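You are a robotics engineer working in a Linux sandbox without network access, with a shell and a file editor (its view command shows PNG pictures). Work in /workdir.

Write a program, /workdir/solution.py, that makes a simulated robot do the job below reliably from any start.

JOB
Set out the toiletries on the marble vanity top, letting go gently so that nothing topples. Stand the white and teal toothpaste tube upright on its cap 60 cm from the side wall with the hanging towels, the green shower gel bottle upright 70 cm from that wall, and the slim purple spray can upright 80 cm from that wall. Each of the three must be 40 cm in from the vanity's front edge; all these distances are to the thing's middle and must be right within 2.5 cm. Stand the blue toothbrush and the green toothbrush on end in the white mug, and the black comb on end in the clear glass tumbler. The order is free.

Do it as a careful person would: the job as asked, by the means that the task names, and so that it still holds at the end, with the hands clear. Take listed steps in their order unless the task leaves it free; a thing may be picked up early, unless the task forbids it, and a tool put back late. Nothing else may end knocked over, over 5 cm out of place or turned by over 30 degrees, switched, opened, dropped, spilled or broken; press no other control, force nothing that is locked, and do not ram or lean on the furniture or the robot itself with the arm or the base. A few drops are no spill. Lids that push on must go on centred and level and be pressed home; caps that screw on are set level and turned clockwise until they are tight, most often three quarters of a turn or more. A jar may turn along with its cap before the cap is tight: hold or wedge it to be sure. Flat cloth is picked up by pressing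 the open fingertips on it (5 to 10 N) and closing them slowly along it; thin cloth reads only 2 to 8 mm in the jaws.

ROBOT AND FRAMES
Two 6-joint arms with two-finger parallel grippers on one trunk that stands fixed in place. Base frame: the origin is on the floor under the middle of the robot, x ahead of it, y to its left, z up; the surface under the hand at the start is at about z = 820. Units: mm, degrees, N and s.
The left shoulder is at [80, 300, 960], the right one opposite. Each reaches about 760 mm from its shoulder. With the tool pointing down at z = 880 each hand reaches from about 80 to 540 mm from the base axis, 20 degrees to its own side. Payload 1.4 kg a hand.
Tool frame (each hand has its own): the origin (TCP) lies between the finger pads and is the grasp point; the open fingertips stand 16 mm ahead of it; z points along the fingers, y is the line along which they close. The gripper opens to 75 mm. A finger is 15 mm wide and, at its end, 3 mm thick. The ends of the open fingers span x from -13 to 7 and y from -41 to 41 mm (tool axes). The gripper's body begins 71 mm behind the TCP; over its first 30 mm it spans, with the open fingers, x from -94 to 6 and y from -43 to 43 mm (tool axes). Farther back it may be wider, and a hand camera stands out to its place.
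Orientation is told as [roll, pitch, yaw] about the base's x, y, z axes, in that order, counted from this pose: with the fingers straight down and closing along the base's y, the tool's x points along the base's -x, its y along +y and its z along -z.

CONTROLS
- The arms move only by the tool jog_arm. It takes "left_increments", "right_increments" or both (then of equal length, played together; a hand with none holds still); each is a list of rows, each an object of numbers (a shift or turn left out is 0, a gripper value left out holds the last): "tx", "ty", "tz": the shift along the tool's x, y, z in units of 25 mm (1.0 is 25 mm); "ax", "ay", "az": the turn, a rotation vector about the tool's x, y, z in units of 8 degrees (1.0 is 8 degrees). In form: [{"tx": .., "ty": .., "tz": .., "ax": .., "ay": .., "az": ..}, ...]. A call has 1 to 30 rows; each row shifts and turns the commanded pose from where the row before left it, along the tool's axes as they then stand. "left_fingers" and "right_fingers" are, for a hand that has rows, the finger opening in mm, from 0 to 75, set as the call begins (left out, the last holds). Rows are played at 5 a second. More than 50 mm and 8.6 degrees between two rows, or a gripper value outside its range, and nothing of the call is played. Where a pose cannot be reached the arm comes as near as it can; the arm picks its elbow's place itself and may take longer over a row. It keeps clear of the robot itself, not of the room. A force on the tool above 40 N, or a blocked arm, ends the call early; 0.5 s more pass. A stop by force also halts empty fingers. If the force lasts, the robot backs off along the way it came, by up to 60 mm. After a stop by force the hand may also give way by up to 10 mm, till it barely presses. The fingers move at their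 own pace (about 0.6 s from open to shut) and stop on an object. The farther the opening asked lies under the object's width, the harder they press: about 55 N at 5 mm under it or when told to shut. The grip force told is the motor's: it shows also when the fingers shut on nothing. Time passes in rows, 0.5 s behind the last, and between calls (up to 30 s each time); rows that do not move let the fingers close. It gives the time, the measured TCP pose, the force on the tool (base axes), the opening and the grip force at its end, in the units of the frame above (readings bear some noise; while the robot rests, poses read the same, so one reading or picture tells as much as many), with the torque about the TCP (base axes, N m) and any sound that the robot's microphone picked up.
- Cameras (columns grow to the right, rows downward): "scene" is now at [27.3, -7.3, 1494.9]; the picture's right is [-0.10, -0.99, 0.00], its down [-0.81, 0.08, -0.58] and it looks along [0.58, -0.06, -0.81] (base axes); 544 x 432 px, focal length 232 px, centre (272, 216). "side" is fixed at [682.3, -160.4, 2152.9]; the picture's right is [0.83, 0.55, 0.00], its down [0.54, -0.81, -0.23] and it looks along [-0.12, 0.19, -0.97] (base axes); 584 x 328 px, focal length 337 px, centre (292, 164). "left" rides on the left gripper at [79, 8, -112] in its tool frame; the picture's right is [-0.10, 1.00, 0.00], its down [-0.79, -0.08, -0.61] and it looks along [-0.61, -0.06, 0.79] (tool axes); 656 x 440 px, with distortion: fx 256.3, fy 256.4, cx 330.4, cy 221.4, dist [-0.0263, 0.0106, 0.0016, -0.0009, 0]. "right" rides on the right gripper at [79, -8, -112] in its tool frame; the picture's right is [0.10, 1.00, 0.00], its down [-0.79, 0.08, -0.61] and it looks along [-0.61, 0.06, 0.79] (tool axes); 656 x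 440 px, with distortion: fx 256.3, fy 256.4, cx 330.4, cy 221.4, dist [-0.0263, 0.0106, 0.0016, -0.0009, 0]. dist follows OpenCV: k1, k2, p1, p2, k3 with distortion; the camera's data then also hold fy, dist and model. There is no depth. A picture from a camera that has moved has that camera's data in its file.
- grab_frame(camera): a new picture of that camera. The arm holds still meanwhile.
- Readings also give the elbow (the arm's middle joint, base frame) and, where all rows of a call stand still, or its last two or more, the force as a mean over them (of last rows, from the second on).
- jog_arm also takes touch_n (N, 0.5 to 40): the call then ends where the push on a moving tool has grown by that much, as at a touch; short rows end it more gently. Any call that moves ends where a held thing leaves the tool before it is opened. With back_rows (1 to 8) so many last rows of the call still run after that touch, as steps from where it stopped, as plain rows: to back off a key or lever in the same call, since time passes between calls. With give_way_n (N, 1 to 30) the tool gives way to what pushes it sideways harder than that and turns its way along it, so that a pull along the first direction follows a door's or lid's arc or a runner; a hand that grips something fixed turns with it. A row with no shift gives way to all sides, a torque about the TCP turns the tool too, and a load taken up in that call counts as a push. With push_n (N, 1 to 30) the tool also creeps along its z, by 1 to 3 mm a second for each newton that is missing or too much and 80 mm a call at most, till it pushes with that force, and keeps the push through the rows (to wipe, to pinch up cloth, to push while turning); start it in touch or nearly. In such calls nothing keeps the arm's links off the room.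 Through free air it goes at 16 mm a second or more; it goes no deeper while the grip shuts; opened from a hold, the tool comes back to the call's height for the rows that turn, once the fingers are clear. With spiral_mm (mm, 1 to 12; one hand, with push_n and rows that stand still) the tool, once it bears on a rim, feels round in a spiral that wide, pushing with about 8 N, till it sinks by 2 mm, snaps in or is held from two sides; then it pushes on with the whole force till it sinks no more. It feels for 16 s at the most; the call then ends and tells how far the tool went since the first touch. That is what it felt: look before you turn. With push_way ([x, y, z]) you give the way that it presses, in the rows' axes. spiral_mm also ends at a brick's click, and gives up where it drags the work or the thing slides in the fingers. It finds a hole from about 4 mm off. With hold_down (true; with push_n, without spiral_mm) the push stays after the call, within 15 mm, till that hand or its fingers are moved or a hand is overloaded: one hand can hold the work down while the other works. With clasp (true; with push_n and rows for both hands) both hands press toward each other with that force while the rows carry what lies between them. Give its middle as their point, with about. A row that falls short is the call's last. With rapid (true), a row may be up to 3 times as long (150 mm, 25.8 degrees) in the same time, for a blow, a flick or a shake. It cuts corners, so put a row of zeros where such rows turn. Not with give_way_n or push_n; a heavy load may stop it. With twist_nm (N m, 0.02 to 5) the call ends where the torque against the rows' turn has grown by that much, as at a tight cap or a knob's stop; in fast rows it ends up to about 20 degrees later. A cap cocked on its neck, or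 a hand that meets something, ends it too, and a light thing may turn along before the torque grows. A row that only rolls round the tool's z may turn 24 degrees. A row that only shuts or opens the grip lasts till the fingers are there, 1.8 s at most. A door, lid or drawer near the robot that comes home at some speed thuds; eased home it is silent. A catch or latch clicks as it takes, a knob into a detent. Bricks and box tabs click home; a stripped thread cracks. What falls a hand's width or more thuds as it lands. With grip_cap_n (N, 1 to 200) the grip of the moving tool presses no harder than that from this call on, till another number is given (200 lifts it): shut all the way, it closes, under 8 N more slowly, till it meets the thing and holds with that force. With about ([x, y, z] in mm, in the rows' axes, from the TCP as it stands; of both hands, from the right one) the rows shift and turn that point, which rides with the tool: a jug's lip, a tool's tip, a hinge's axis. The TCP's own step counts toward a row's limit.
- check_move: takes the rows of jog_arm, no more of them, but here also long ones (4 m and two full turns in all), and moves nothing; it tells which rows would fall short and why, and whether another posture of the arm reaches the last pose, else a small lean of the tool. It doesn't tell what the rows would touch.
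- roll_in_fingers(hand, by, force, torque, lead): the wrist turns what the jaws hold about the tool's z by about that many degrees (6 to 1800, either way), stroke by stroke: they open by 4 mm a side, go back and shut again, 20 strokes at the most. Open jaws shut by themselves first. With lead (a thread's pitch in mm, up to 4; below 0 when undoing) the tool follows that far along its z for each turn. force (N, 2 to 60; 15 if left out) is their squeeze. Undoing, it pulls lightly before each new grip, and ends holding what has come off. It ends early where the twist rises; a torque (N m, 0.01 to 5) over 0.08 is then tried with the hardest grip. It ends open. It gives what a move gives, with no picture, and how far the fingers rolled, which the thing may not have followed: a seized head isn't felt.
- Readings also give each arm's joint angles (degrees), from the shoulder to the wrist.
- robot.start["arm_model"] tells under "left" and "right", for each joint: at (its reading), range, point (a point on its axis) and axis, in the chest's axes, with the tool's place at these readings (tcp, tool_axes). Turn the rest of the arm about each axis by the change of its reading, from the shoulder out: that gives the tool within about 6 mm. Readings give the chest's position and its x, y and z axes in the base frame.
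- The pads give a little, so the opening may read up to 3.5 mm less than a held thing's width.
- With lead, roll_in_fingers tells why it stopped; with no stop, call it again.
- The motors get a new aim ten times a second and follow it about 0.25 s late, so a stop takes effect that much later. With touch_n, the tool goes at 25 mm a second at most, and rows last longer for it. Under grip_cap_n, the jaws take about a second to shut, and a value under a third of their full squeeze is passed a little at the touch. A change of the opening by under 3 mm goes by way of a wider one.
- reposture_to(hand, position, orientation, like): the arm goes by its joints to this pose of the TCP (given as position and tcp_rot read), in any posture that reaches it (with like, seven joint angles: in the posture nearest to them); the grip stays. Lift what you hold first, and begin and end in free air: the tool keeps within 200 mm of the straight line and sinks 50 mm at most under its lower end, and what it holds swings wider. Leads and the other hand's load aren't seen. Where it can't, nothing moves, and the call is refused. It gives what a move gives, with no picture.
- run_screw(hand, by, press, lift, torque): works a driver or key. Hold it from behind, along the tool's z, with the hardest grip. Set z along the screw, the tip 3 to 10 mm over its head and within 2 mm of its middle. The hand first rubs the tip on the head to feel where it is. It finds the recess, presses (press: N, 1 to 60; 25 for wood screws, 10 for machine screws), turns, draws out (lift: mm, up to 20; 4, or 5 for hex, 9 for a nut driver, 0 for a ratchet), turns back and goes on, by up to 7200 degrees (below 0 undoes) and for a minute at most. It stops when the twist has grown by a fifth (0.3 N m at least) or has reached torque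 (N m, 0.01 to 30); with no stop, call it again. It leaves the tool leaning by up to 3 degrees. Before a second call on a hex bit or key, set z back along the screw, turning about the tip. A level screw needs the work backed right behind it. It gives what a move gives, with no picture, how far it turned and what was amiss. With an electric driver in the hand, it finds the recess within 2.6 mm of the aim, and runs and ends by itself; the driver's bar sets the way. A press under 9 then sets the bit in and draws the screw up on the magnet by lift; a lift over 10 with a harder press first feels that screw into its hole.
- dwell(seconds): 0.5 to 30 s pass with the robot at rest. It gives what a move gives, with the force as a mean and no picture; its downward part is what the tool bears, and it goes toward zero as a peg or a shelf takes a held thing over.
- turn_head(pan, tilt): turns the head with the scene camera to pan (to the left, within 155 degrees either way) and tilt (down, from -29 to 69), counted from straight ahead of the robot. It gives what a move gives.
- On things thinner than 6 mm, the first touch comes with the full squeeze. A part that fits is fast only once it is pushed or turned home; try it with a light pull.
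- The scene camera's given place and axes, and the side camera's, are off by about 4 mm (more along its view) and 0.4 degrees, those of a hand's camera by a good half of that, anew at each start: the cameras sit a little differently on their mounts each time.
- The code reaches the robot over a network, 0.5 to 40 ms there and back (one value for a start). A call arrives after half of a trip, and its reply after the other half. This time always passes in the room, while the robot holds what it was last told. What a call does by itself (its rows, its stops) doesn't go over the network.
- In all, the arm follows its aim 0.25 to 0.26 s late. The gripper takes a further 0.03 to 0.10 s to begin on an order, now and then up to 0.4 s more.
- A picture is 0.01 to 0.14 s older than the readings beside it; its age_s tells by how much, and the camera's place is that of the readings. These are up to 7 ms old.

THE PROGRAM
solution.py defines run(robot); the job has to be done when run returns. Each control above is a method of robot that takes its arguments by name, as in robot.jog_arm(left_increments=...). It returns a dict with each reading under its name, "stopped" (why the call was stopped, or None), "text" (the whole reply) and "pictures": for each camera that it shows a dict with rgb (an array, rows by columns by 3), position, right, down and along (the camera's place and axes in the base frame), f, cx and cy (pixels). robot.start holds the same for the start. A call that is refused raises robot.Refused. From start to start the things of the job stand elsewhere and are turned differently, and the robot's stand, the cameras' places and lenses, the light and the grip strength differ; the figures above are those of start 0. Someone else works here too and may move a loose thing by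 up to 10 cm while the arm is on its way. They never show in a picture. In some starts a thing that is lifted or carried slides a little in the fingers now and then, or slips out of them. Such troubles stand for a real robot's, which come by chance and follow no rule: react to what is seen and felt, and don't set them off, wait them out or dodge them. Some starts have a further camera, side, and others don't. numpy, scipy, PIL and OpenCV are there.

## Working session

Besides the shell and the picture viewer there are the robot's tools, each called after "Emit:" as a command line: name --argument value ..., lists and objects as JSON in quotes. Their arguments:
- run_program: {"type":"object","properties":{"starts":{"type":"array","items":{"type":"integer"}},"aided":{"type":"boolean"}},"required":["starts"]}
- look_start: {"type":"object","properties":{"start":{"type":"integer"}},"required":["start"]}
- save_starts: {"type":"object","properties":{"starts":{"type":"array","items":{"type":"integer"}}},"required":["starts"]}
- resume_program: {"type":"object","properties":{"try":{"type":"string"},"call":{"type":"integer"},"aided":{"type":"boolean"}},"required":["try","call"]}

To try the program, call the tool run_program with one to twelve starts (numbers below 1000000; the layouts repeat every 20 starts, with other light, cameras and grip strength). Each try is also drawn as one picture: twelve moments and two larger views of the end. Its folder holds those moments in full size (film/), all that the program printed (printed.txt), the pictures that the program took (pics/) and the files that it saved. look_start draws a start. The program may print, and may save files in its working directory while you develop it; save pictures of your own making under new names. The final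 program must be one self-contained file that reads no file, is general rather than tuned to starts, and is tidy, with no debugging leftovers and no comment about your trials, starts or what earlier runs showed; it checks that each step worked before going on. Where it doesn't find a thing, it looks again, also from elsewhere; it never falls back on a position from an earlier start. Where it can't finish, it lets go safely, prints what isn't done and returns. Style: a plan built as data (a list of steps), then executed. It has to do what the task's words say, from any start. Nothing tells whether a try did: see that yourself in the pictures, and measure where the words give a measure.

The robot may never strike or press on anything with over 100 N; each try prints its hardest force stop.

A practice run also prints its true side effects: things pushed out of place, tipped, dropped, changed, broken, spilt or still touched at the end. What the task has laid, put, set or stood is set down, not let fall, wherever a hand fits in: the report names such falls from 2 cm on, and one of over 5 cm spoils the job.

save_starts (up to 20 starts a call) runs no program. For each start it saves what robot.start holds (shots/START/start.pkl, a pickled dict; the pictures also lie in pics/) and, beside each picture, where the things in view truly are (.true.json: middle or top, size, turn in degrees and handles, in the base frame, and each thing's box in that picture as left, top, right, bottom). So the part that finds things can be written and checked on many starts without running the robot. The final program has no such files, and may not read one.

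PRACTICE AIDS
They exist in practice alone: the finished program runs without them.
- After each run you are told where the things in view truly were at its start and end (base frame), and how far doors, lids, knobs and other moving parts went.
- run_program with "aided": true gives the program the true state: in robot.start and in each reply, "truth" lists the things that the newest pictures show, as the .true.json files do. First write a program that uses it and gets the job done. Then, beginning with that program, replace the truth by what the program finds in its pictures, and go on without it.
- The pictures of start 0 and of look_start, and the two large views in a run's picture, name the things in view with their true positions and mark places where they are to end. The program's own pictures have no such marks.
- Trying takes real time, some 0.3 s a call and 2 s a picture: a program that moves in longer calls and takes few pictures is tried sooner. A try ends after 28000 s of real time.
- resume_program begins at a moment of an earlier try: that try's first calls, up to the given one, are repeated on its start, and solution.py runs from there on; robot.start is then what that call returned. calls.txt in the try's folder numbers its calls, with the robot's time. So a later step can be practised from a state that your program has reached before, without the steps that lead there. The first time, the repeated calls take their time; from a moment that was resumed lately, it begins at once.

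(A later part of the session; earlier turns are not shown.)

```bash
cd /workdir; cat src/b_arm.py src/c_view.py
```

```text
# ---------------------------------------------------------------- the arms

UPPER_ARM, FOREARM, WRIST, ELBOW_BEND = 264.0, 252.24, 74.0, 13.76
TCP_FROM_WRIST = np.array([44.0, 0.0, 166.3])
JOINT_RANGE = np.array([[-140, 140], [-86, 116], [24, 173], [-86, 86], [-86, 86], [-115, 115]])
SAG = 0.08              # degrees that a joint yields to each N m of the arm's weight
MOST_LEAD = 90.0        # of the aim over the hand: enough to lift the heaviest thing
FINGERTIP = 16.0
FULLY_OPEN = 75.0


def block(xs, ys, zs):
    return np.stack(grid(xs, ys, zs), -1)


def filled(corners, spacing=14.0):
    """Points spread over the convex body with these corners."""
    shares = np.linspace(0, 1, 7)[:, None, None, None]
    points = (corners[:, None] * shares + corners[None] * (1 - shares)).reshape(-1, 3)
    first = np.unique(np.round(points / spacing), axis=0, return_index=True)[1]
    return np.vstack([corners, points[first]])


FINGER = np.vstack([block((-7, 4), (0, 3), (FINGERTIP,)), block((-93, 8), (0, 34), (-54, -70))])
PALM = block((-94, 8), (-48, 48), (-58, -105))
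LENS = block((74, 103), (-22, 22), (-110, -138))
FINGER_POINTS = filled(FINGER, 22)
HAND_POINTS = np.vstack([filled(PALM, 40), filled(LENS, 30), block((10, 30, 50), (-8, 8), (-126,))])


def both_fingers(points, opening):
    one = points + (0, opening / 2, 0)
    return one, one * (1, -1, 1)


def eased(start, end, pace):
    """The poses of a straight move, one for each row, that begins and ends gently."""
    count = int(max(distance(start, end) / pace, np.linalg.norm(turn_between(start, end)) / min(pace / 3, 7.5)))
    count += 3 if count else 1
    speed = np.minimum(np.minimum(np.arange(1, count + 1), np.arange(count, 0, -1)), 3)
    return blend(start, end, np.cumsum(speed) / speed.sum())


def in_steps(start, end):
    """The poses of a straight move, as few as the limits of a row allow."""
    count = int(max(distance(start, end) / 48, np.linalg.norm(turn_between(start, end)) / 8.3)) + 1
    return blend(start, end, np.arange(1, count + 1) / count)


class Arm:
    """One arm. Its methods take and give true poses: the readings, less the joints' errors."""

    def __init__(self, robot, side):
        self.robot, self.side = robot, side
        self.sign = 1 if side == "left" else -1
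        self.base = np.array([60.0, 300.0 * self.sign, 960.0])
        self.offsets, self.sag, self.drift = np.zeros(6), SAG, np.zeros(3)
        self.mount_error = np.eye(4)
        self.reading = robot.start
        self.aim = self.read_pose()
        self.mount = inverse(self.aim) @ camera_pose(robot.start["pictures"][side])
        self.rest = shift(235, 345 * self.sign, 1070) @ pointing(12 * self.sign, 58)

    def chain(self, joints):
        """The tool's pose, and the places of shoulder, elbow and wrist, at these joint angles."""
        q = np.moveaxis(joints, -1, 0)
        shoulder = shift(*self.base) @ turn("z", q[0]) @ shift(20)
        elbow = shoulder @ turn("y", q[1]) @ shift(z=UPPER_ARM)
        wrist = elbow @ turn("y", q[2] - ELBOW_BEND) @ shift(z=FOREARM)
        tool = (wrist @ turn("y", q[3] + ELBOW_BEND - 90) @ shift(WRIST) @ pointing(q[4], 0) @ turn("z", q[5])
                @ shift(*TCP_FROM_WRIST))
        return tool, np.stack([place_of(shoulder), place_of(elbow), place_of(wrist)], -2)

    def joints_for(self, tool):
        """Joint angles for tool poses, with the elbow up."""
        hub = place_of(tool) - tool[..., :3, :3] @ TCP_FROM_WRIST - self.base
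        swing = bearing(hub)
        local = turn("z", -swing) @ tool
        pitch = np.arctan2(-local[..., 2, 2], local[..., 0, 2])
        yaw = np.degrees(np.arcsin(np.clip(local[..., 1, 2], -1, 1)))
        out = np.hypot(hub[..., 0], hub[..., 1]) - 20 - WRIST * np.cos(pitch)
        up = hub[..., 2] + WRIST * np.sin(pitch)
        span = np.hypot(out, up) + 1e-6
        at_elbow = np.arccos(np.clip((UPPER_ARM**2 + FOREARM**2 - span**2) / (2 * UPPER_ARM * FOREARM), -1, 1))
        at_shoulder = np.arccos(np.clip((UPPER_ARM**2 + span**2 - FOREARM**2) / (2 * UPPER_ARM * span), -1, 1))
        lift = 90 - np.degrees(np.arctan2(up, out) + at_shoulder)
        bend = 180 - np.degrees(at_elbow) + ELBOW_BEND
        unrolled = np.swapaxes(turn("y", np.degrees(pitch)) @ pointing(yaw, 0), -1, -2) @ local
        return np.stack([swing, lift, bend, wrapped(np.degrees(pitch) + 90 - lift - bend), yaw,
                         bearing(unrolled[..., 0])], -1)

    def joint_errors(self, joints):
        """True less read joint angles: fixed offsets, and sag under the arm's own weight."""
        q = np.radians(np.moveaxis(joints, -1, 0))
        at_wrist = np.sin(q[1] + q[2] + q[3]) * (0.7 + 0.8 * np.cos(q[4]))
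        at_elbow = at_wrist + 3.7 * np.sin(q[1] + q[2] - np.radians(ELBOW_BEND))
        at_shoulder = at_elbow + 6.7 * np.sin(q[1])
        none = np.zeros_like(at_wrist)
        return self.offsets + self.sag * np.stack([none, at_shoulder, at_elbow, none, none, none], -1)

    def set_errors(self, offsets, sag):
        """The offsets turn the hand; in the middle of its reach they leave the fingertips where they are read."""
        middle = shift(400, self.base[1], 885) @ DOWN
        self.offsets, self.sag = offsets, sag
        self.drift = place_of(middle) - place_of(self.chain(self.joints_for(middle) + offsets)[0])

    def true_from_read(self, tool):
        joints = self.joints_for(tool)
        return moved(self.chain(joints + self.joint_errors(joints))[0], self.drift)

    def read_from_true(self, tool):
        joints = self.joints_for(moved(tool, -self.drift))
        return self.chain(joints - self.joint_errors(joints))[0]

    def leeway(self, tool):
        """Degrees left to the nearest end of a joint's range; below 0 where the pose is out of reach."""
        joints = self.joints_for(moved(tool, -self.drift))
        read = joints - self.joint_errors(joints)
        spare = np.minimum(read - JOINT_RANGE[:, 0], JOINT_RANGE[:, 1] - read).min(-1)
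        return np.minimum(spare, joints[..., 2] - JOINT_RANGE[2, 0])

    def swing_to(self, point):
        return bearing(point - self.base)

    def read_pose(self):
        roll, pitch, yaw = self.reading[self.side + "_tcp_rot"]
        place = self.reading[self.side + "_position"]
        return shift(*place) @ turn("z", yaw) @ turn("y", pitch) @ turn("x", roll) @ DOWN

    @property
    def pose(self):
        return self.true_from_read(self.read_pose())

    @property
    def opening(self):
        return self.reading[self.side + "_finger_gap"]

    def within_reach(self, aims):
        """The aims, with those that lie past a joint's range drawn back to its end."""
        joints = self.joints_for(aims)
        allowed = np.clip(joints, JOINT_RANGE[:, 0] + 0.3, JOINT_RANGE[:, 1] - 0.3)
        return np.where((allowed != joints).any(-1)[:, None, None], self.chain(allowed)[0], aims)

    def play(self, aims, **options):
        """Sends the motors' aim through these poses, five a second."""
        aims = self.within_reach(np.array(aims))
        aims = np.concatenate([in_steps(a, b) for a, b in zip([self.aim, *aims], aims)])
        for first in range(0, len(aims), 30):
            part = aims[first:first + 30]
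            before = np.concatenate([[self.aim], part[:-1]])
            steps = np.hstack([place_of(inverse(before) @ part) / 25, turn_between(before, part) / 8])
            rows = [dict(zip(("tx", "ty", "tz", "ax", "ay", "az"), map(float, step))) for step in steps]
            try:
                self.reading = self.robot.jog_arm(**{self.side + "_increments": rows}, **options)
            except self.robot.Refused as refusal:
                raise Trouble(f"the {self.side} arm refused to move: {refusal}") from refusal
            self.aim = part[-1]
            short = [text for key, text in self.reading.items() if "out of reach" in key]
            if self.reading["stopped"] or short:
                self.aim = self.read_pose()
                raise Trouble(f"the {self.side} arm halted: {self.reading['stopped'] or short[0]}")

    def follow(self, path, loaded=False):
        """Moves along straight ways through the poses. Under load the aim keeps its lead on the sagging joints."""
        start = self.read_pose() if loaded else self.aim
        lead = self.joints_for(self.aim) - self.joints_for(start)
        poses, here = [], self.true_from_read(start)
        for there in path:
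            poses.extend(eased(here, there, 24 if loaded else 36))
            here = there
        self.play(self.chain(self.joints_for(self.read_from_true(np.array(poses))) + lead)[0])

    def aim_for(self, target, gain=1.0):
        """The aim, moved on by what the hand still lacks to be at a pose."""
        wanted, read = self.read_from_true(target), self.read_pose()
        return moved(self.aim @ twist(gain * turn_between(read, wanted)), gain * (place_of(wanted) - place_of(read)))

    def settle(self, target, within=2.0, pace=12):
        """Goes straight to a pose near by, pushing the aim past it until the soft joints have got there."""
        for attempt in range(5):
            if distance(self.pose, target) < within and np.linalg.norm(turn_between(self.pose, target)) < within / 2:
                return
            aim = self.aim_for(target)
            if attempt and distance(aim, self.read_pose()) > MOST_LEAD:
                break
            self.play(eased(self.aim, aim, pace))
        if distance(self.pose, target) > within + 10:
            raise Trouble(f"the {self.side} hand stays {distance(self.pose, target):.0f} mm short of its aim")

    def lower(self, target, beyond):
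        """Sinks to a pose and up to so far beyond it, till the hand no longer follows; tells whether it met something."""
        heights = [self.pose[2, 3]]
        while heights[-1] > target[2, 3] - beyond:
            above = heights[-1] - target[2, 3]
            self.play([moved(self.aim_for(moved(target, above * UP), 0.4), (-7 if above > 25 else -4) * UP)])
            heights.append(self.pose[2, 3])
            under_way = heights[0] - heights[-1] > 3 or len(heights) > 6
            if under_way and len(heights) > 2 and heights[-3] - heights[-1] < 2:
                return True
        return False

    def relax(self):
        """Takes the aim back to where the hand is, so that it leans on nothing."""
        self.play(blend(self.aim, self.read_pose(), (0.5, 1)))

    def set_fingers(self, opening, force=200, rows=2):
        self.play([self.aim] * rows, grip_cap_n=force, **{self.side + "_fingers": float(min(opening, FULLY_OPEN))})

    def grasp(self, force, sinking=0.0):
        """Shuts the fingers; slanted fingers stay on the top only if the hand sinks meanwhile."""
        aims = blend(self.aim, moved(self.aim, -sinking * UP), np.minimum(np.arange(1, 8) / 2, 1))
        self.play(aims, grip_cap_n=force, **{self.side + "_fingers": 0.0})

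    def links(self, tool):
        """The arm with its tool at a pose, as capsules: (one end, other end, radius)."""
        shoulder, elbow, wrist = self.chain(self.joints_for(tool))[1]
        hub, palm, tip, lens = carry(tool, np.array([-TCP_FROM_WRIST, (-44, 0, -65), (0, 0, 0), (88, 0, -124)]))
        return [(shoulder, elbow, 55), (elbow, wrist, 45), (wrist, hub, 60), (hub, palm, 40), (palm, palm, 85),
                (palm, tip, 50), (hub, lens, 25)]


# ---------------------------------------------------------------- pictures

def camera_pose(picture):
    pose = shift(*picture["position"])
    pose[:3, :3] = Rotation.from_matrix(np.column_stack([picture[k] for k in ("right", "down", "along")])).as_matrix()
    return pose


def ramp(values, none, full):
    return np.clip((values - none) / (full - none), 0, 1)


def widened(image, slack):
    """Spreads an image's peaks by slack pixels, fading toward the rim."""
    if not slack:
        return image
    return cv2.GaussianBlur(cv2.dilate(image, np.ones((slack // 2 * 2 + 1,) * 2)), (0, 0), slack / 2)


class View:
    """A picture, freed of distortion, with the camera's pose and the pixels that the robot hides."""

    def __init__(self, picture, arm=None):
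        self.arm = arm
        self.focal = np.array([picture["f"], picture.get("fy", picture["f"])])
        self.centre = np.array([picture["cx"], picture["cy"]]) - 0.5
        self.rgb = np.asarray(picture["rgb"], np.uint8)
        if "dist" in picture:
            lens = np.array([[self.focal[0], 0, self.centre[0]], [0, self.focal[1], self.centre[1]], [0, 0, 1]])
            maps = cv2.initUndistortRectifyMap(lens, np.array(picture["dist"], float), None, lens,
                                               self.rgb.shape[1::-1], cv2.CV_32FC1)
            self.rgb = cv2.remap(self.rgb, *maps, cv2.INTER_CUBIC, borderMode=cv2.BORDER_REPLICATE)
        self.read_pose = camera_pose(picture)
        self.pose = self.read_pose
        self.free = np.zeros(self.rgb.shape[:2], np.float32)
        self.free[3:-3, 3:-3] = 1
        self.maps = {}

    def project(self, points):
        """Pixels and depths of points in the base frame."""
        local = (points - place_of(self.pose)) @ self.pose[:3, :3]
        depth = local[..., 2]
        pixels = local[..., :2] / np.maximum(depth, 1e-3)[..., None] * self.focal + self.centre
        return np.clip(pixels, -3e4, 3e4), depth

    def projector(self, poses):
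        """A function that gives pixels and depths of points x, y, z in each pose's frame, with a row for each pose."""
        lens = np.array([[self.focal[0], 0, self.centre[0]], [0, self.focal[1], self.centre[1]], [0, 0, 1]])
        matrix = np.moveaxis(np.float32(lens @ inverse(self.pose)[:3] @ poses), 0, -1)[..., None].copy()

        def project(x, y, z):
            u, v, depth = (row[0] * x + row[1] * y + (row[2] * z + row[3]) for row in matrix)
            scale = 1 / np.maximum(depth, 10)
            return np.stack([u * scale, v * scale], -1), depth
        return project

    def rays(self, pixels):
        """Directions of pixels, in the camera's axes."""
        flat = (pixels - self.centre) / self.focal
        return np.concatenate([flat, np.ones_like(flat[..., :1])], -1)

    def at_height(self, pixels, height):
        """Where the pixels' rays meet a level plane."""
        rays = self.rays(pixels) @ self.pose[:3, :3].T
        return place_of(self.pose) + rays * ((height - self.pose[2, 3]) / np.minimum(rays[..., 2], -1e-3))[..., None]

    @staticmethod
    def sample(image, pixels, blending=cv2.INTER_LINEAR):
        flat = np.asarray(pixels, np.float32).reshape(-1, 2)
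        padded = np.concatenate([flat, np.zeros((-len(flat) % 1024, 2), np.float32)]).reshape(-1, 1024, 2)
        values = cv2.remap(image, padded, None, blending)
        return values.reshape((-1,) + image.shape[2:])[:len(flat)].reshape(pixels.shape[:-1] + image.shape[2:])

    def blank(self, mask, corners, margin):
        """Clears the outline of a convex body in a mask."""
        pixels, depth = self.project(corners)
        if (depth > 15).sum() > 2:
            outline = cv2.convexHull(pixels[depth > 15].round().astype(np.int32))
            cv2.fillConvexPoly(mask, outline, 0)
            cv2.polylines(mask, [outline], True, 0, 2 * margin + 1)

    def hide_robot(self, arms):
        ball = np.vstack([np.eye(3) * 1.1, np.eye(3) * -1.1, block(*[(-0.62, 0.62)] * 3)])
        for arm in arms:
            if arm is self.arm:
                tool = self.pose @ inverse(arm.mount)
                for part in (*both_fingers(FINGER, arm.opening), PALM):
                    self.blank(self.free, carry(tool, part), 5)
            else:
                for a, b, radius in arm.links(arm.pose):
                    self.blank(self.free, np.vstack([a + radius * ball, b + radius * ball]), 2)

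    def straight_edges(self):
        """Long straight edges: the normals of their planes of sight (camera axes) and their lengths."""
        found = cv2.createLineSegmentDetector().detect(cv2.cvtColor(self.rgb, cv2.COLOR_RGB2GRAY))[0]
        ends = np.zeros((0, 2, 2)) if found is None else found.reshape(-1, 2, 2).astype(float)
        length = np.linalg.norm(ends[:, 0] - ends[:, 1], axis=1)
        keep = (length > 28) & (self.sample(self.free, ends.mean(1)) > 0.99)
        normals = np.cross(self.rays(ends[keep, 0]), self.rays(ends[keep, 1]))
        return normals / np.linalg.norm(normals, axis=1, keepdims=True), length[keep]

    def edges(self, slack):
        """For each of eight directions, how clear an edge lies across it within slack pixels: 0 to 1."""
        if ("edges", slack) not in self.maps:
            image = cv2.GaussianBlur(np.log(self.rgb + np.float32(25)), (0, 0), 0.7)
            dx, dy = (cv2.Sobel(image, -1, *order, scale=1 / 8) for order in ((1, 0), (0, 1)))
            xx, xy, yy = (cv2.GaussianBlur(product.mean(2), (0, 0), 0.7) for product in (dx * dx, dx * dy, dy * dy))
            grain = 2.5 * np.sqrt(np.median(xx + yy)) + 0.006
            layers = []
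            for angle in np.arange(8) * np.pi / 8:
                across = (xx - yy) * np.float32(np.cos(2 * angle)) + 2 * xy * np.float32(np.sin(2 * angle))
                across = np.sqrt(np.maximum(across - 0.55 * (xx + yy), 0) / 0.45)
                layer = across / (across + grain)
                layers.append(widened(layer, slack) - cv2.GaussianBlur(layer, (0, 0), 3 + 2 * slack))
            self.maps["edges", slack] = np.array(layers)
        return self.maps["edges", slack]

    def edge_along(self, pixels, ahead, slack):
        """How clear an edge runs from each pixel toward the one ahead of it."""
        edges, way = self.edges(slack), ahead - pixels
        layer = np.rint(np.arctan2(way[..., 0], -way[..., 1]) * np.float32(8 / np.pi)).astype(np.int8) & 7
        stacked = pixels.copy()
        stacked[..., 1] += layer * np.float32(edges.shape[1])
        return self.sample(edges.reshape(-1, edges.shape[2]), stacked)

    def speckle(self):
        """How finely mottled the picture is round each pixel: 0 to 1."""
        if "speckle" not in self.maps:
            grey = cv2.GaussianBlur(np.log(self.rgb.mean(2, dtype=np.float32) + 25), (0, 0), 0.6)
            least = np.sqrt(np.maximum(cv2.cornerMinEigenVal(grey, 5), 0))
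            self.maps["speckle"] = least / (least + 3 * np.median(least) + 0.008)
        return self.maps["speckle"]

    def tint(self, colour):
        """How surely each pixel has a colour, judged against the room's greys: 0 to 1."""
        if colour not in self.maps:
            rgb = cv2.GaussianBlur(self.rgb.astype(np.float32), (0, 0), 0.6) + 1
            grey = rgb[rgb.mean(2) > np.percentile(rgb, 60)]
            rgb /= np.median(grey / grey.mean(1, keepdims=True), axis=0)
            hue, saturation, value = np.moveaxis(cv2.cvtColor(rgb, cv2.COLOR_RGB2HSV), -1, 0)
            if colour == "black":
                sure = ramp(value / np.percentile(value, 92), 0.6, 0.4) * ramp(saturation, 0.45, 0.3)
            else:
                sure = ramp(np.abs(wrapped(hue - HUES[colour])), 26, 14) * ramp(saturation * value / (value + 25), 0.1, 0.25)
            self.maps[colour] = sure.astype(np.float32)
        return self.maps[colour]
```

```bash
cd /workdir; cat src/f_fit.py src/f_z_eyes.py
```

```text
# ---------------------------------------------------------------- fitting shapes to pictures

LEAST_QUALITY = 0.11    # below this a find is not believed
SURE_QUALITY = 0.25


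@cache
def stations_of(name):
    """Heights along a thing, with its section, the section's slope and the share of colour there."""
    shape = SHAPES[name]
    count = int(np.clip(shape.height / 9, 6, 20))
    heights = (np.arange(count) + 0.5) * shape.height / count
    slope = np.subtract(shape.section(heights + 4), shape.section(heights - 4)) / 8
    paint = sum((share * (heights > low) * (heights <= high) for low, high, share in shape.paint), np.zeros(count))
    return [np.float32(values) for values in (heights, shape.section(heights), slope, paint)]


@cache
def rings_of(name):
    """Points on a thing's end faces and circles: place, tangent, end (-1, 1, or 0 if always seen), length."""
    shape = SHAPES[name]
    rings = [(0.0, *shape.section(0), -1), (shape.height, *shape.section(shape.height), 1)]
    rings = [ring for ring in rings if ring[0] not in dict(shape.rings)] + [(z, r, r, 0) for z, r in shape.rings]
    parts = []
    for z, a, b, end in rings:
        angle = np.linspace(0, 2 * np.pi, int(np.clip(max(a, b) / 8, 1, 12)) * 4 + 1) + np.pi / 4 * (a < 10)
        power = 0.5 if shape.boxy else 1
        x, y = (size * np.sign(wave) * np.abs(wave)**power for size, wave in ((a, np.cos(angle)), (b, np.sin(angle))))
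        corners = np.stack([x, y, np.full_like(x, z)], -1)
        chord = np.diff(corners, axis=0)
        length = np.linalg.norm(chord, axis=1)
        parts.append(((corners[1:] + corners[:-1]) / 2 * (1.01, 1.01, 1), chord / length[:, None], np.full(len(chord), end), length))
    return [np.float32(np.concatenate(column).T) for column in zip(*parts)]


class Sight:
    """A view, with what is in front of the thing sought blanked out."""

    def __init__(self, view, things):
        self.view = view
        self.limit = np.where(view.free > 0.5, np.float32(1e4), np.float32(0))
        for name, pose in things.items():
            if name not in ("basin", "tumbler"):
                skin = carry(pose, surface_of(name))
                self.hide(skin, view.project(middle_of(name, pose))[1] + SHAPES[name].half.max())
                if SHAPES[name].floor:
                    self.hide(skin, view.project(skin)[1].min(), but=skin[-8:])

    def hide(self, corners, depth, but=None):
        """Blanks what lies deeper than depth within a body's outline, but not within another's."""
        clear, shut = np.ones((2, *self.limit.shape), np.uint8)
        self.view.blank(clear, corners, 1)
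        if but is not None:
            self.view.blank(shut, but, 0)
        np.minimum(self.limit, np.float32(depth), out=self.limit, where=(clear == 0) & (shut == 1))

    def takes_in(self, name, poses):
        """Which of a thing's poses lie in the picture at least in part."""
        pixels, depth = self.view.project(middle_of(name, poses))
        size = (SHAPES[name].height / 2 + SHAPES[name].half.max()) * self.view.focal / np.maximum(depth, 1)[:, None]
        return (depth > 25) & (np.abs(pixels - self.view.centre) < self.view.centre + size).all(1)

    def shows(self, pixels, depth):
        return (depth > 25) & (depth < self.view.sample(self.limit, pixels, cv2.INTER_NEAREST))

    def tinted(self, colour, points):
        """Above 0 where a point shows near a patch of the colour, below 0 where it shows elsewhere."""
        pixels, depth = self.view.project(points)
        return self.shows(pixels, depth) * (self.view.sample(widened(self.view.tint(colour), 4), pixels) - 0.15)

    def evidence(self, name, poses, slack=0):
        """For each pose: how well the picture bears the thing out (1 at best), and the share of it in view."""
        view, shape = self.view, SHAPES[name]
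        heights, half, slope, paint = stations_of(name)
        project = view.projector(poses)
        eye = np.einsum("nji,nj->ni", poses[:, :3, :3], place_of(view.pose) - place_of(poses)).astype(np.float32)
        toward_x, toward_y = eye[:, :1] / half[0], eye[:, 1:2] / half[1]
        spread = np.arccos(np.minimum(1 / (np.hypot(toward_x, toward_y) + 1e-6), 1))
        angle = np.arctan2(toward_y, toward_x) + spread * np.float32([-1, 1, -0.5, 0, 0.5])[:, None, None]
        cos, sin = np.cos(angle), np.sin(angle)
        skin, skin_depth = project(cos * half[0], sin * half[1], heights)
        skin_seen = self.shows(skin, skin_depth)
        ahead = project(cos[:2] * (half[0] + slope[0]), sin[:2] * (half[1] + slope[1]), heights + 1)[0]

        ring, tangent, end, length = rings_of(name)
        to_eye = eye.T[..., None] - ring[:, None]
        on_outline = (end == 0) | ((to_eye[2] * end > 0) != (to_eye[0] * tangent[1] > to_eye[1] * tangent[0]))
        rim, rim_depth = project(*ring)
        spacing, rim_weight = shape.height / len(heights), on_outline * length
        side_weight, rim_seen = skin_seen[:2] * spacing, rim_weight * self.shows(rim, rim_depth)
        whole = 2 * shape.height + rim_weight.sum(1)
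        score = 2 * ((side_weight * view.edge_along(skin[:2], ahead, slack)).sum((0, 2))
                     + (rim_seen * view.edge_along(rim, project(*(ring + tangent))[0], slack)).sum(1)) / whole
        share = (side_weight.sum((0, 2)) + rim_seen.sum(1)) / whole
        if not shape.colour:
            return score, share

        across = skin[:2] - skin[1::-1]
        beside = skin[:2] + across * (0.1 + (2.5 + slack) / (np.hypot(across[..., :1], across[..., 1:]) + 0.5))
        tint, paint, seen = view.tint(shape.colour), paint / paint.sum(), skin_seen[2:]
        within = (seen * view.sample(tint, skin[2:])).mean(0)
        without = (seen[::2] * view.sample(tint, beside)).max(0)
        match = (1.4 * within - 0.8 * without - 0.4 * seen.mean(0)) @ paint - within @ ((paint == 0) * min(paint.max() / 2, 0.07))
        for height, way in shape.borders:
            half_width, half_depth = shape.section(height)
            at = np.abs(heights - height).argmin()
            x, y = cos[3, :, at, None] * np.float32(half_width), sin[3, :, at, None] * np.float32(half_depth)
            steps = np.float32([2, 5, 9, 14]) * way
            inner, depth = project(x, y, height + steps)
            outer = view.sample(tint, project(x, y, height - steps)[0])
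            if height in (0, shape.height):
                outer = np.minimum(outer, view.sample(tint, project(-x, -y, height - steps)[0]))
            shown = self.shows(inner, depth).all(1) & self.shows(*project(x, y, height - steps)).all(1)
            match += shown * (np.maximum.accumulate(view.sample(tint, inner), 1) - outer - 0.25).mean(1) * 0.6 / len(shape.borders)
        if shape.bristles:
            tuft = heights > shape.bristles
            match += 0.5 * (seen[..., tuft] * (view.sample(view.speckle(), skin[2:, :, tuft]) - 0.3)).mean((0, 2))
        return (score + match) / 2, share


def evidence(sights, name, poses, slack=0.0):
    """The evidence and the share in view, summed over sights; slack is in mm."""
    total = np.zeros((2, len(poses)))
    for sight in sights:
        inside = sight.takes_in(name, poses).nonzero()[0]
        for part in (inside[first:first + 1500] for first in range(0, len(inside), 1500)):
            away = np.median(distance(sight.view.pose, poses[inside]))
            pixels = min((0, 2, 4, 8), key=lambda size: abs(size - slack * sight.view.focal[0] / away))
            total[:, part] += sight.evidence(name, poses[part], pixels)
    return total


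def climb(merit_of, spread, rounds=6, count=120):
    """The parameters near zero with the greatest merit, found by ever closer random trials."""
    dice = np.random.default_rng(0)
    best, spread = np.zeros(len(spread)), np.array(spread, float)
    for _ in range(rounds):
        trials = best + spread * np.vstack([0 * best, dice.normal(size=(count, len(best)))])
        order = np.argsort(-merit_of(trials))
        best = trials[order[0]]
        spread = 0.35 * spread + 0.6 * trials[order[:count // 10]].std(0)
    return best


@dataclass
class Find:
    """A pose for a thing, the evidence for it, and how much of the thing the sights show, summed."""
    pose: np.ndarray
    score: float
    seen: float

    @property
    def quality(self):
        return self.score / (self.seen + 0.15)


def judged(sights, name, pose, slack=2.0):
    return Find(pose, *evidence(sights, name, pose[None], slack)[:, 0])


def mark_of(name):
    """The height on a thing at which its colour is surest."""
    low, high, _ = max(SHAPES[name].paint, key=lambda band: band[2], default=(0, 0, 0))
    return (low + high) / 2


def lying(name):
    """The pose of a thing that lies on its side along x, with its mark over the origin."""
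    shape = SHAPES[name]
    balance = 0.42 * shape.height
    props = [(low + (high - low) * (balance - a) / (b - a), (low - high) / (b - a))
             for (a, _, low), (b, _, high) in itertools.combinations(shape.profile, 2) if a < balance < b]
    above, slope = max(props)
    pose = shift(z=TOP + above) @ turn("y", 90 + np.degrees(slope)) @ turn("z", 90) @ shift(z=-balance)
    return moved(pose, (balance - mark_of(name), 0, 0))


def rested(name, pose):
    """The nearest pose in which a thing rests on the top."""
    if stands(pose) and SHAPES[name].stands:
        return shift(*place_of(pose)[:2], TOP) @ turn("z", bearing(pose[:3, 0]))
    return shift(*carry(pose, mark_of(name) * UP[None])[0, :2]) @ turn("z", bearing(pose[:3, 2])) @ lying(name)


def ways_to_rest(name):
    """Poses in which a thing can rest on the top with its mark over the origin."""
    shape, ways = SHAPES[name], []
    if shape.stands:
        ways.append(shift(z=TOP) @ turn("z", np.arange(0, 180, 22.5) if shape.flat and name != "basin" else [0]))
    if shape.grips:
        ways.append(turn("z", np.arange(0, 180 if shape.either_end else 360, 9.0)) @ lying(name))
    return ways


def refine_resting(sights, name, pose, reach=8.0, trust=0.0):
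    """Slides and turns a thing on the top until it fits best; with trust, it strays only for good evidence."""
    turning = 3 * (SHAPES[name].flat and name != "basin") if stands(pose) else 1
    pivot, change = carry(pose, mark_of(name) * UP[None])[0], np.zeros(3)

    def varied(changes):
        return shift(*(pivot + changes * (1, 1, 0)).T) @ turn("z", changes[:, 2]) @ moved(pose, -pivot)

    def merit(changes, slack):
        return evidence(sights, name, varied(changes), slack)[0] - trust * np.log1p((changes / 6)**2).sum(1)

    for slack in (reach / 2, reach / 4):
        change += climb(lambda steps: merit(change + steps, slack), np.array([1.5, 1.5, turning]) * slack, rounds=4, count=70)
    return judged(sights, name, varied(change[None])[0])


def search_top(sights, name, low, high, keep=3):
    """The best distinct poses for a thing resting on the top between two corners, the best first."""
    colour, spacing = SHAPES[name].colour, 20 if name == "basin" else 8 if SHAPES[name].colour else 12
    x, y = grid(np.arange(low[0], high[0], spacing), np.arange(low[1], high[1], spacing))
    trials = []
    for ways in ways_to_rest(name):
        likely = np.arange(len(x))
        if colour:
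            marks = np.stack([x, y, np.full_like(x, carry(ways[0], mark_of(name) * UP[None])[0, 2])], -1)
            votes = sum(sight.tinted(colour, marks) for sight in sights)
            likely = np.argsort(-votes)[:min((votes > 0.2).sum(), 160)]
        trials.append((shift(x[likely], y[likely])[:, None] @ ways).reshape(-1, 4, 4))
    trials = np.concatenate(trials)
    if not len(trials):
        return []
    score = evidence(sights, name, trials, 0.6 * spacing)[0]
    ends = carry(trials, np.outer((0, SHAPES[name].height), UP))
    finds = []
    while len(finds) < keep and score.max() > 0:
        best = score.argmax()
        finds.append(refine_resting(sights, name, trials[best], spacing))
        score[np.linalg.norm(ends - ends[best], axis=-1).max(1) < 45] = 0
    return sorted(finds, key=lambda find: -find.score)


def sights_of(views, world, name):
    return [Sight(view, world.without(name).things) for view in views]


def overlap(name, pose, other, at):
    """Whether two things would take up the same room."""
    def within(name, pose, other, at):
        return gap_to_thing(carry(pose, np.outer(np.linspace(0.2, 0.8, 7) * SHAPES[name].height, UP)), other, at).mean() < 4
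    return within(name, pose, other, at) or within(other, at, name, pose)


def free_finds(finds, world, name):
    """The finds that are good enough, and where no other thing is known to be."""
    return [find for find in finds if find.quality > LEAST_QUALITY
            and not any(overlap(name, find.pose, other, at) for other, at in world.without(name).things.items())]


def best_together(choices):
    """One find or none for each thing, so that no two overlap and the scores add up to the most."""
    if not choices:
        return 0.0, {}
    name, *others = choices
    options = []
    for find in choices[name]:
        left = {other: [rival for rival in choices[other] if not overlap(name, find.pose, other, rival.pose)] for other in others}
        score, chosen = best_together(left)
        options.append((score + find.score, {name: find.pose, **chosen}))
        if all(not choices[other] or left[other] and left[other][0] is choices[other][0] for other in others):
            break
    else:
        options.append(best_together({other: choices[other] for other in others}))
    return max(options, key=lambda option: option[0])


def find_anywhere(views, world, names):
    """Searches the whole top for the named things; gives the poses of those that are found."""
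    known, so_far, choices = world.without(*names), world.without(*names), {}
    for name in names:
        finds = search_top(sights_of(views, so_far, name), name, *world.corners)
        choices[name] = free_finds(finds, known, name)
        for find in free_finds(finds, so_far, name)[:1]:
            so_far = so_far.with_thing(name, find.pose)
    return best_together(choices)[1]


def find_near(views, world, name, guess):
    """Seeks a thing where it should be and as far round as it may have been moved; None if it does not show."""
    sights, middle = sights_of(views, world, name), middle_of(name, guess)[:2]
    unmoved = refine_resting(sights, name, rested(name, guess), trust=0.03)
    low, high = world.corners
    finds = search_top(sights, name, np.maximum(middle - 170, low), np.minimum(middle + 170, high), keep=2)
    finds = [find for find in finds if find.score > 1.2 * unmoved.score + 0.05] + [unmoved]
    return next(iter(free_finds(finds, world, name)), None)


def turn_to_handle(views, world):
    """The mug's pose, with x toward its handle; where no handle shows, it is taken to be hidden."""
    poses = world.things["mug"] @ turn("z", np.arange(0, 360, 5))
    score, seen = evidence([Sight(view, world.things) for view in views], "handle", handle_of(poses), 3.0)
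    return poses[(score - 0.05 * seen).argmax()]


def find_in_cup(views, world, name, cup, guess):
    """The pose of a thing that stands on a cup's floor and leans on its rim."""
    shape, sights = SHAPES[cup], sights_of(views, world, name)
    floor, half_width = place_of(world.things[cup]) + shape.floor * UP, SHAPES[name].section(2)[0]
    at_floor, at_rim = (np.sqrt((shape.section(z)[0] - 4)**2 - half_width**2) - 2 for z in (shape.floor, shape.height))

    def leaning(values):
        foot_x, foot_y, toward, off_x, off_y = values.T
        rim = at_rim * turn("z", toward)[:, :3, 0] + (shape.height - shape.floor) * UP
        foot = shift(foot_x, foot_y)
        return moved(foot @ leaning_along(rim - place_of(foot)) @ turn("z", toward + 90), floor + place_of(shift(off_x, off_y)))

    def merit(values, slack):
        poses = leaning(values)
        unlike = np.linalg.norm(poses[:, :3, 2] - guess[:3, 2], axis=1)
        astray = np.maximum(np.hypot(values[:, 0], values[:, 1]) - at_floor, 0) + np.hypot(values[:, 3], values[:, 4])**2 / 25
        return evidence(sights, name, poses, slack)[0] - 0.1 * unlike - 0.05 * astray

    trials = np.stack(grid(np.arange(-28, 29, 7), np.arange(-28, 29, 7), np.arange(0, 360, 7.5), [0], [0]), -1)
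    starts = trials[np.argsort(-merit(trials, 4.0))[:12:3]]
    bests = np.array([start + climb(lambda steps: merit(start + steps, 2.0), (4, 4, 4, 2, 2), 4, 70) for start in starts])
    return judged(sights, name, leaning(bests)[merit(bests, 2.0).argmax()])


def find_grip(views, world, name, tool, grip):
    """The grip that the pictures show: a held thing may have slid along itself, or swung between the fingers."""
    sights = sights_of(views, world, name)
    likely = np.array([8.0, 4.0, 4.0, 1.5, 1.0])

    def held(changes):
        slide, swing, deeper, aside, roll = changes.T
        return shift(0, aside, deeper) @ turn("y", swing) @ turn("z", roll) @ inverse(grip) @ shift(z=slide)

    def merit(changes, slack):
        return evidence(sights, name, tool @ held(changes), slack)[0] - 0.05 * np.log1p((changes / likely)**2).sum(1)

    trials = np.stack(grid(np.arange(-54, 37, 6), np.arange(-35, 36, 5), (-8, 0, 8), [0], [0]), -1)
    change = trials[merit(trials, 4.0).argmax()]
    for slack in (3.0, 1.5):
        change = change + climb(lambda steps: merit(change + steps, slack), likely * slack / 5)
    return inverse(held(change[None])[0])
class Eyes:
    """Takes pictures and places them in the base frame."""

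    def __init__(self, robot, arms):
        self.robot, self.arms = robot, arms
        self.head_error = np.eye(4)

    def picture(self, camera):
        """A picture, taken once everything has come to rest."""
        reading = self.robot.dwell(seconds=0.8)
        for arm in self.arms:
            arm.reading = reading
        return self.robot.grab_frame(camera=camera)["pictures"][camera]

    def from_hand(self, arm):
        view = View(self.picture(arm.side), arm)
        view.pose = arm.true_from_read(view.read_pose @ inverse(arm.mount)) @ arm.mount @ arm.mount_error
        view.hide_robot(self.arms)
        return view

    def from_head(self, pan, tilt):
        self.robot.turn_head(pan=float(pan), tilt=float(tilt))
        view = View(self.picture("scene"))
        view.pose = view.read_pose @ self.head_error
        view.hide_robot(self.arms)
        return view

    def from_elsewhere(self, arm, place):
        """Views of a place at which an arm works: from the head, and from the other hand if that faces it."""
        views = [self.from_head(bearing(place), 48)]
        for other in self.arms:
            right, down, along = carry(inverse(other.pose @ other.mount), place[None])[0]
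            if other is not arm and abs(right) < 1.15 * along and abs(down) < 0.8 * along:
                views.append(self.from_hand(other))
        return views
```

```bash
cd /workdir; cat src/h_work.py
```

```text
# ---------------------------------------------------------------- doing the job

WALL_LOOKS = [(55, 35), (35, 40)]               # the head's pan and tilt
TOP_LOOKS = [(25, 48), (-22, 50), (3, 48)]
MOST_TRANSFERS = 40
MOST_TROUBLES = 5                               # with one thing


class Worker:
    """Does the job's steps one by one, and checks each."""

    def __init__(self, robot):
        self.arms = [Arm(robot, "left"), Arm(robot, "right")]
        self.eyes = Eyes(robot, self.arms)
        self.planners = [Planner(self.arms), Planner(self.arms, bold=True)]
        self.world = None
        self.grip = None                        # the tool's pose in the frame of the thing that it holds
        self.troubles = Counter()

    # -------- looking

    def get_bearings(self):
        """Parks the arms, calibrates them and the head, measures the vanity and finds the things."""
        views = [self.eyes.from_head(*look) for look in WALL_LOOKS]
        for arm in self.arms:
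            arm.follow([moved(arm.pose, 95 * UP), arm.rest])
        views += [self.eyes.from_head(*look) for look in TOP_LOOKS]
        self.eyes.head_error = calibrate_head(views)
        self.measure_vanity(views)
        for arm in self.arms:
            own = self.tour(arm)
            calibrate_arm(arm, own)
            views += own
        self.measure_vanity(views)
        for name, pose in find_anywhere(views, self.world, THINGS).items():
            self.note(views, name, pose)

    def tour(self, arm):
        """Views of the top from a hand that goes round high above it, and back to rest."""
        s = arm.sign
        poses = [shift(270, 210 * s, 1050) @ pointing(-25 * s, 74), shift(330, 210 * s, 1110) @ pointing(-40 * s, 35),
                 shift(380, 330 * s, 1140) @ pointing(0, 15)]
        if s > 0:
            beside_wall = shift(self.world.front + 60, self.world.left_wall - 300, 1080)
            poses += [beside_wall @ pointing(55, 48), moved(beside_wall, (-100, 0, 0)) @ pointing(50, 60)]
        views = []
        for pose in poses + [arm.rest]:
            arm.follow([pose])
            views.append(self.eyes.from_hand(arm))
        return views

    def measure_vanity(self, views):
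        front = find_edge(views, 0, 1, (150, 550), (-400, 600))
        if front is None:
            raise Trouble("the vanity's front edge is not to be seen")
        left = find_edge(views, 1, -1, (650, 1300), (front + 30, front + 600))
        right = find_edge(views, 1, 1, (-1000, -450), (front + 20, front + 400))
        if left is None:
            raise Trouble("the wall with the towels is not to be seen")
        self.world = World(front, left, -480 if right is None else right)

    def survey(self):
        """Parks the arms and checks where everything is. What is not plainly in its place is sought from all round."""
        self.park(*self.arms)
        views = [self.eyes.from_head(*look) for look in TOP_LOOKS] + [self.eyes.from_hand(arm) for arm in self.arms]
        if self.confirm(views, THINGS):
            views += [view for arm in self.arms for view in self.tour(arm)]
            doubtful = self.confirm(views, THINGS)
            found = find_anywhere(views, self.world, list(doubtful))
            for name, before in doubtful.items():
                now = judged(sights_of(views, self.world, name), name, found[name]) if name in found else None
                if now and (before is None or now.score > 1.3 * before.score + 0.3 * now.seen * bool(self.world.cup_of(name))):
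                    self.note(views, name, now.pose)
                elif before and before.quality < LEAST_QUALITY and SHAPES[name].grips and not self.world.cup_of(name):
                    self.world = self.world.without(name)

    def note(self, views, name, pose):
        """Takes down the pose of a thing that is found anew."""
        self.world = self.world.with_thing(name, pose)
        if name == "mug":
            self.world = self.world.with_thing(name, turn_to_handle(views, self.world))

    def confirm(self, views, names):
        """Refines the poses of things that show where they should be. Gives the others, with their best fits there."""
        doubtful = {}
        for name in names:
            find, cup = None, self.world.cup_of(name)
            if cup:
                find = find_in_cup(views, self.world, name, cup, self.world.things[name])
            elif name in self.world.things:
                pose = rested(name, self.world.things[name])
                find = refine_resting(sights_of(views, self.world, name), name, pose, trust=0.1)
            if find and find.quality > LEAST_QUALITY:
                self.world = self.world.with_thing(name, find.pose)
            else:
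                doubtful[name] = find
        return doubtful

    def locate(self, arm, name, guess):
        """Looks for a thing on the top from a hand close by; where that leaves doubt, from elsewhere too."""
        views = [self.eyes.from_hand(arm)]
        find = find_near(views, self.world, name, guess)
        if find is None or find.quality < SURE_QUALITY or distance(find.pose, guess) > 20:
            views += self.eyes.from_elsewhere(arm, middle_of(name, guess))
            find = find_near(views, self.world, name, guess)
        if find is None:
            raise Trouble(f"the {name} does not show where it should be")
        self.world = self.world.with_thing(name, find.pose)
        return find.pose

    def locate_cup(self, views, cup):
        """Checks that a cup still stands in its place, and how its contents lean."""
        inside = self.world.contents(cup)
        find = find_near(views, self.world.without(*inside), cup, self.world.things[cup])
        if find is None:
            raise Trouble(f"the {cup} does not show where it should be")
        if distance(find.pose, self.world.things[cup]) > 9:
            self.note(views, cup, find.pose)
        self.confirm(views, inside)

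    # -------- moving

    def travel(self, arm, target, held=None):
        """Goes to a pose by a clear way; held names what the hand carries."""
        others = [link for other in self.arms if other is not arm for link in other.links(other.pose)]
        load = held and (held, inverse(self.grip))
        upright = bool(held) and lean_of(arm.pose @ load[1]) < 15 and lean_of(target @ load[1]) < 5
        path = find_path(self.world, arm, arm.pose, target, arm.opening, load, upright, others)
        if path is None:
            raise Trouble(f"no clear way for the {arm.side} arm")
        arm.follow(path, loaded=bool(held))

    def park(self, *arms):
        for arm in arms:
            if distance(arm.pose, arm.rest) > 40:
                self.travel(arm, arm.rest)

    def go_to_vantage(self, arm, tool):
        """Goes above and behind a tool pose, to where the hand's camera takes in a standing thing there from head to foot."""
        back, up, pitch, aside = grid((130, 100, 170), (100, 130, 165), (40, 30, 50), (0, -20, 20))
        heading = turn("z", bearing(tool[:3, 2]) + aside)
        poses = shift(*place_of(tool)) @ heading @ shift(-back, 0, up) @ pointing(0, pitch)
        others = [link for other in self.arms if other is not arm for link in other.links(other.pose)]
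        room = np.minimum(self.world.clearance(arm, poses, arm.opening, others=others), 4 * arm.leeway(poses))
        self.travel(arm, poses[np.minimum(room, ENOUGH_ROOM).argmax()])

    def back_off(self, arm, name):
        """Draws the open hand straight back from a thing, as far as there is room."""
        way = arm.pose @ shift(z=-np.linspace(0.2, 1, 5) * standoff_from(self.world.things[name]))
        room = self.world.without(name).clearance(arm, way, arm.opening, meeting=dict.fromkeys([*SHAPES, "top"], FREELY))
        arm.settle(way[max(np.cumprod(room > -3).sum() - 1, 0)], within=12)

    # -------- picking and placing

    def close_in(self, move):
        """Brings the open hand before a thing, looking at it on the way. Gives its pose, or None if it has been moved."""
        arm, name, pose = move.arm, move.thing, move.start

        def as_planned():
            tool, planned = pose @ move.grip, move.start @ move.grip
            return distance(tool, planned) < 18 and np.linalg.norm(turn_between(tool, planned)) < (20 if stands(pose) else 10)

        if stands(pose):
            self.go_to_vantage(arm, pose @ move.grip)
            pose = self.locate(arm, name, pose)
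        if as_planned():
            before = move.start @ move.grip @ shift(z=-standoff_from(pose))
            self.travel(arm, before)
            arm.settle(before, within=6)
            pose = self.locate(arm, name, pose)
        return pose if as_planned() else None

    def take(self, move):
        """Grasps a thing and lifts it; does not if the thing turns out to have been moved."""
        arm, name, opening = move.arm, move.thing, opening_for(move.thing, move.grip)
        arm.set_fingers(opening)
        pose = self.close_in(move)
        if pose is None:
            return
        if stands(pose):
            tool = moved(move.start @ move.grip, place_of(pose) - place_of(move.start))
            arm.settle(tool @ shift(z=-60), within=3)
            arm.settle(tool)
            arm.grasp(SHAPES[name].force)
        else:
            tool = pose @ move.grip
            slant = abs(tool[2, 1]) * opening / 2
            arm.settle(moved(tool, (12 + slant) * UP))
            arm.lower(tool, 14 if tool[2, 3] < TOP + FINGERTIP + 3 else 0)
            arm.grasp(SHAPES[name].force, slant)
        grip = inverse(pose) @ arm.pose
        self.grip = grip @ shift(y=(inverse(grip) @ shift(z=grip[2, 3]))[1, 3])
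        self.check_grip(arm, name)
        arm.settle(moved(arm.pose, LIFT * UP), within=6, pace=8)
        self.check_grip(arm, name)

    def holds(self, arm, name):
        width = width_between_fingers(name, self.grip)
        return max(0.35 * width - 3, 1.0) < arm.opening < width + 14

    def check_grip(self, arm, name):
        if not self.holds(arm, name):
            raise Trouble(f"the fingers stand at {arm.opening:.0f} mm and do not hold the {name}")

    def line_up(self, arm, name, goals, goal):
        """Brings a held thing over its goal, and sees that grip and cup are as thought. Gives the goal."""
        for _ in range(4):
            above = moved(goal, goals.height_to_clear * UP) @ self.grip
            self.travel(arm, above, name)
            arm.settle(above, within=4)
            self.check_grip(arm, name)
            views = [self.eyes.from_hand(arm), *self.eyes.from_elsewhere(arm, place_of(goal))]
            grip, cup_before = self.grip, self.world.things.get(goals.cup)
            self.grip = find_grip(views, self.world, name, arm.pose, grip)
            self.world = self.world.with_thing(name, arm.pose @ inverse(self.grip))
            if goals.cup:
                self.locate_cup(views[1:], goals.cup)
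            if self.world.things.get(goals.cup) is cup_before and np.linalg.norm(turn_between(grip, self.grip)) < 4 \
                    and distance(grip, self.grip) < 8:
                return goal
            best = self.best_goal(arm, name, goals)
            if best is None:
                raise Trouble(f"the {name} cannot be set down as it is held now")
            goal = best
        return goal

    def best_goal(self, arm, name, goals):
        bests = (planner.best_goal(self.world, arm, name, self.grip, goals) for planner in self.planners)
        return next((best[0] for best in bests if best), None)

    def put(self, arm, name, goals, goal):
        """Carries a held thing to its goal, sets it down by feel and lets go."""
        for too_high in (10, 16, 22):
            goal = self.line_up(arm, name, goals, goal)
            above = moved(goal, goals.height_to_clear * UP) @ self.grip
            arm.settle(above, within=2.5)
            if not arm.lower(goal @ self.grip, 25):
                raise Trouble(f"the {name} meets nothing to stand on")
            self.check_grip(arm, name)
            if arm.pose[2, 3] - (goal @ self.grip)[2, 3] < too_high:
                return self.let_go(arm, name, goals.cup)
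            arm.settle(above, within=6)
        raise Trouble(f"the {name} meets something before it is down")

    def let_go(self, arm, name, cup=None):
        """Opens the hand gently, draws it back and looks how the thing has come to rest."""
        pose, opening = arm.pose @ inverse(self.grip), opening_for(name, self.grip, cup)
        arm.relax()
        arm.set_fingers(arm.opening + 6, SHAPES[name].force, rows=3)
        arm.set_fingers(opening, rows=3)
        tool, self.grip, self.world = arm.pose, None, self.world.with_thing(name, pose)
        self.back_off(arm, name)
        if stands(pose):
            self.go_to_vantage(arm, tool)
        if not cup:
            self.locate(arm, name, pose)
        elif self.confirm([self.eyes.from_hand(arm), *self.eyes.from_elsewhere(arm, place_of(pose))], self.world.contents(cup)):
            raise Trouble(f"the {name} does not show plainly in the {cup}")

    def recover(self, move):
        """Frees the hand: what it still holds is set down where there is room, at best where it came from."""
        arm, name = move.arm, move.thing
        if self.grip is not None:
            self.world = self.world.with_thing(name, move.start)
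            for goals in [goals_as(move.start), *goals_aside(self.world, name)[:12]]:
                if self.grip is not None and self.holds(arm, name) and (goal := self.best_goal(arm, name, goals)) is not None:
                    with suppress(Trouble):
                        self.put(arm, name, goals, goal)
        if self.grip is not None:
            if self.holds(arm, name):
                arm.lower(moved(arm.pose, (TOP - arm.pose[2, 3]) * UP), 0)
            self.world = self.world.with_thing(name, rested(name, arm.pose @ inverse(self.grip)))
            self.grip = None
            arm.set_fingers(opening_for(name, move.grip))
            self.back_off(arm, name)

    def carry_out(self, move):
        try:
            self.park(*(arm for arm in self.arms if arm is not move.arm))
            self.take(move)
            if self.grip is not None:
                self.put(move.arm, move.thing, move.goals, move.goal)
        except Trouble as trouble:
            print(f"Trouble with the {move.thing}: {trouble}.")
            self.troubles[move.thing] += 1
            with suppress(Trouble):
                self.recover(move)
            self.survey()

    # -------- the job

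    def is_done(self, step):
        if step.cup:
            return self.world.cup_of(step.thing) == step.cup
        pose = self.world.things.get(step.thing)
        return pose is not None and stands(pose) and np.abs(place_of(pose) - self.world.spot(step))[:2].max() < TOLERANCE / 2

    def can_try(self, step):
        return (not self.is_done(step) and self.troubles[step.thing] < MOST_TROUBLES and not self.world.cup_of(step.thing)
                and all(name in self.world.things for name in (step.thing, step.cup) if name))

    def work_through(self, steps):
        """Does what is left of the steps, until a fresh look at the whole top shows nothing more to do."""
        surveyed = False
        for _ in range(MOST_TRANSFERS):
            left = [step for step in steps if self.can_try(step)]
            move = next(filter(None, (planner.next_transfer(self.world, left) for planner in self.planners)), None)
            if move:
                self.carry_out(move)
            elif surveyed:
                return
            else:
                self.survey()
            surveyed = not move
        self.park(*self.arms)


def run(robot):
    worker = Worker(robot)
    try:
        worker.get_bearings()
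        worker.work_through(JOB)
    except Trouble as trouble:
        print(f"Stopped: {trouble}.")
    left = [step.thing for step in JOB if worker.world is None or not worker.is_done(step)]
    print("Not done: " + ", ".join(left) + "." if left else "All six things are in their places.")
```

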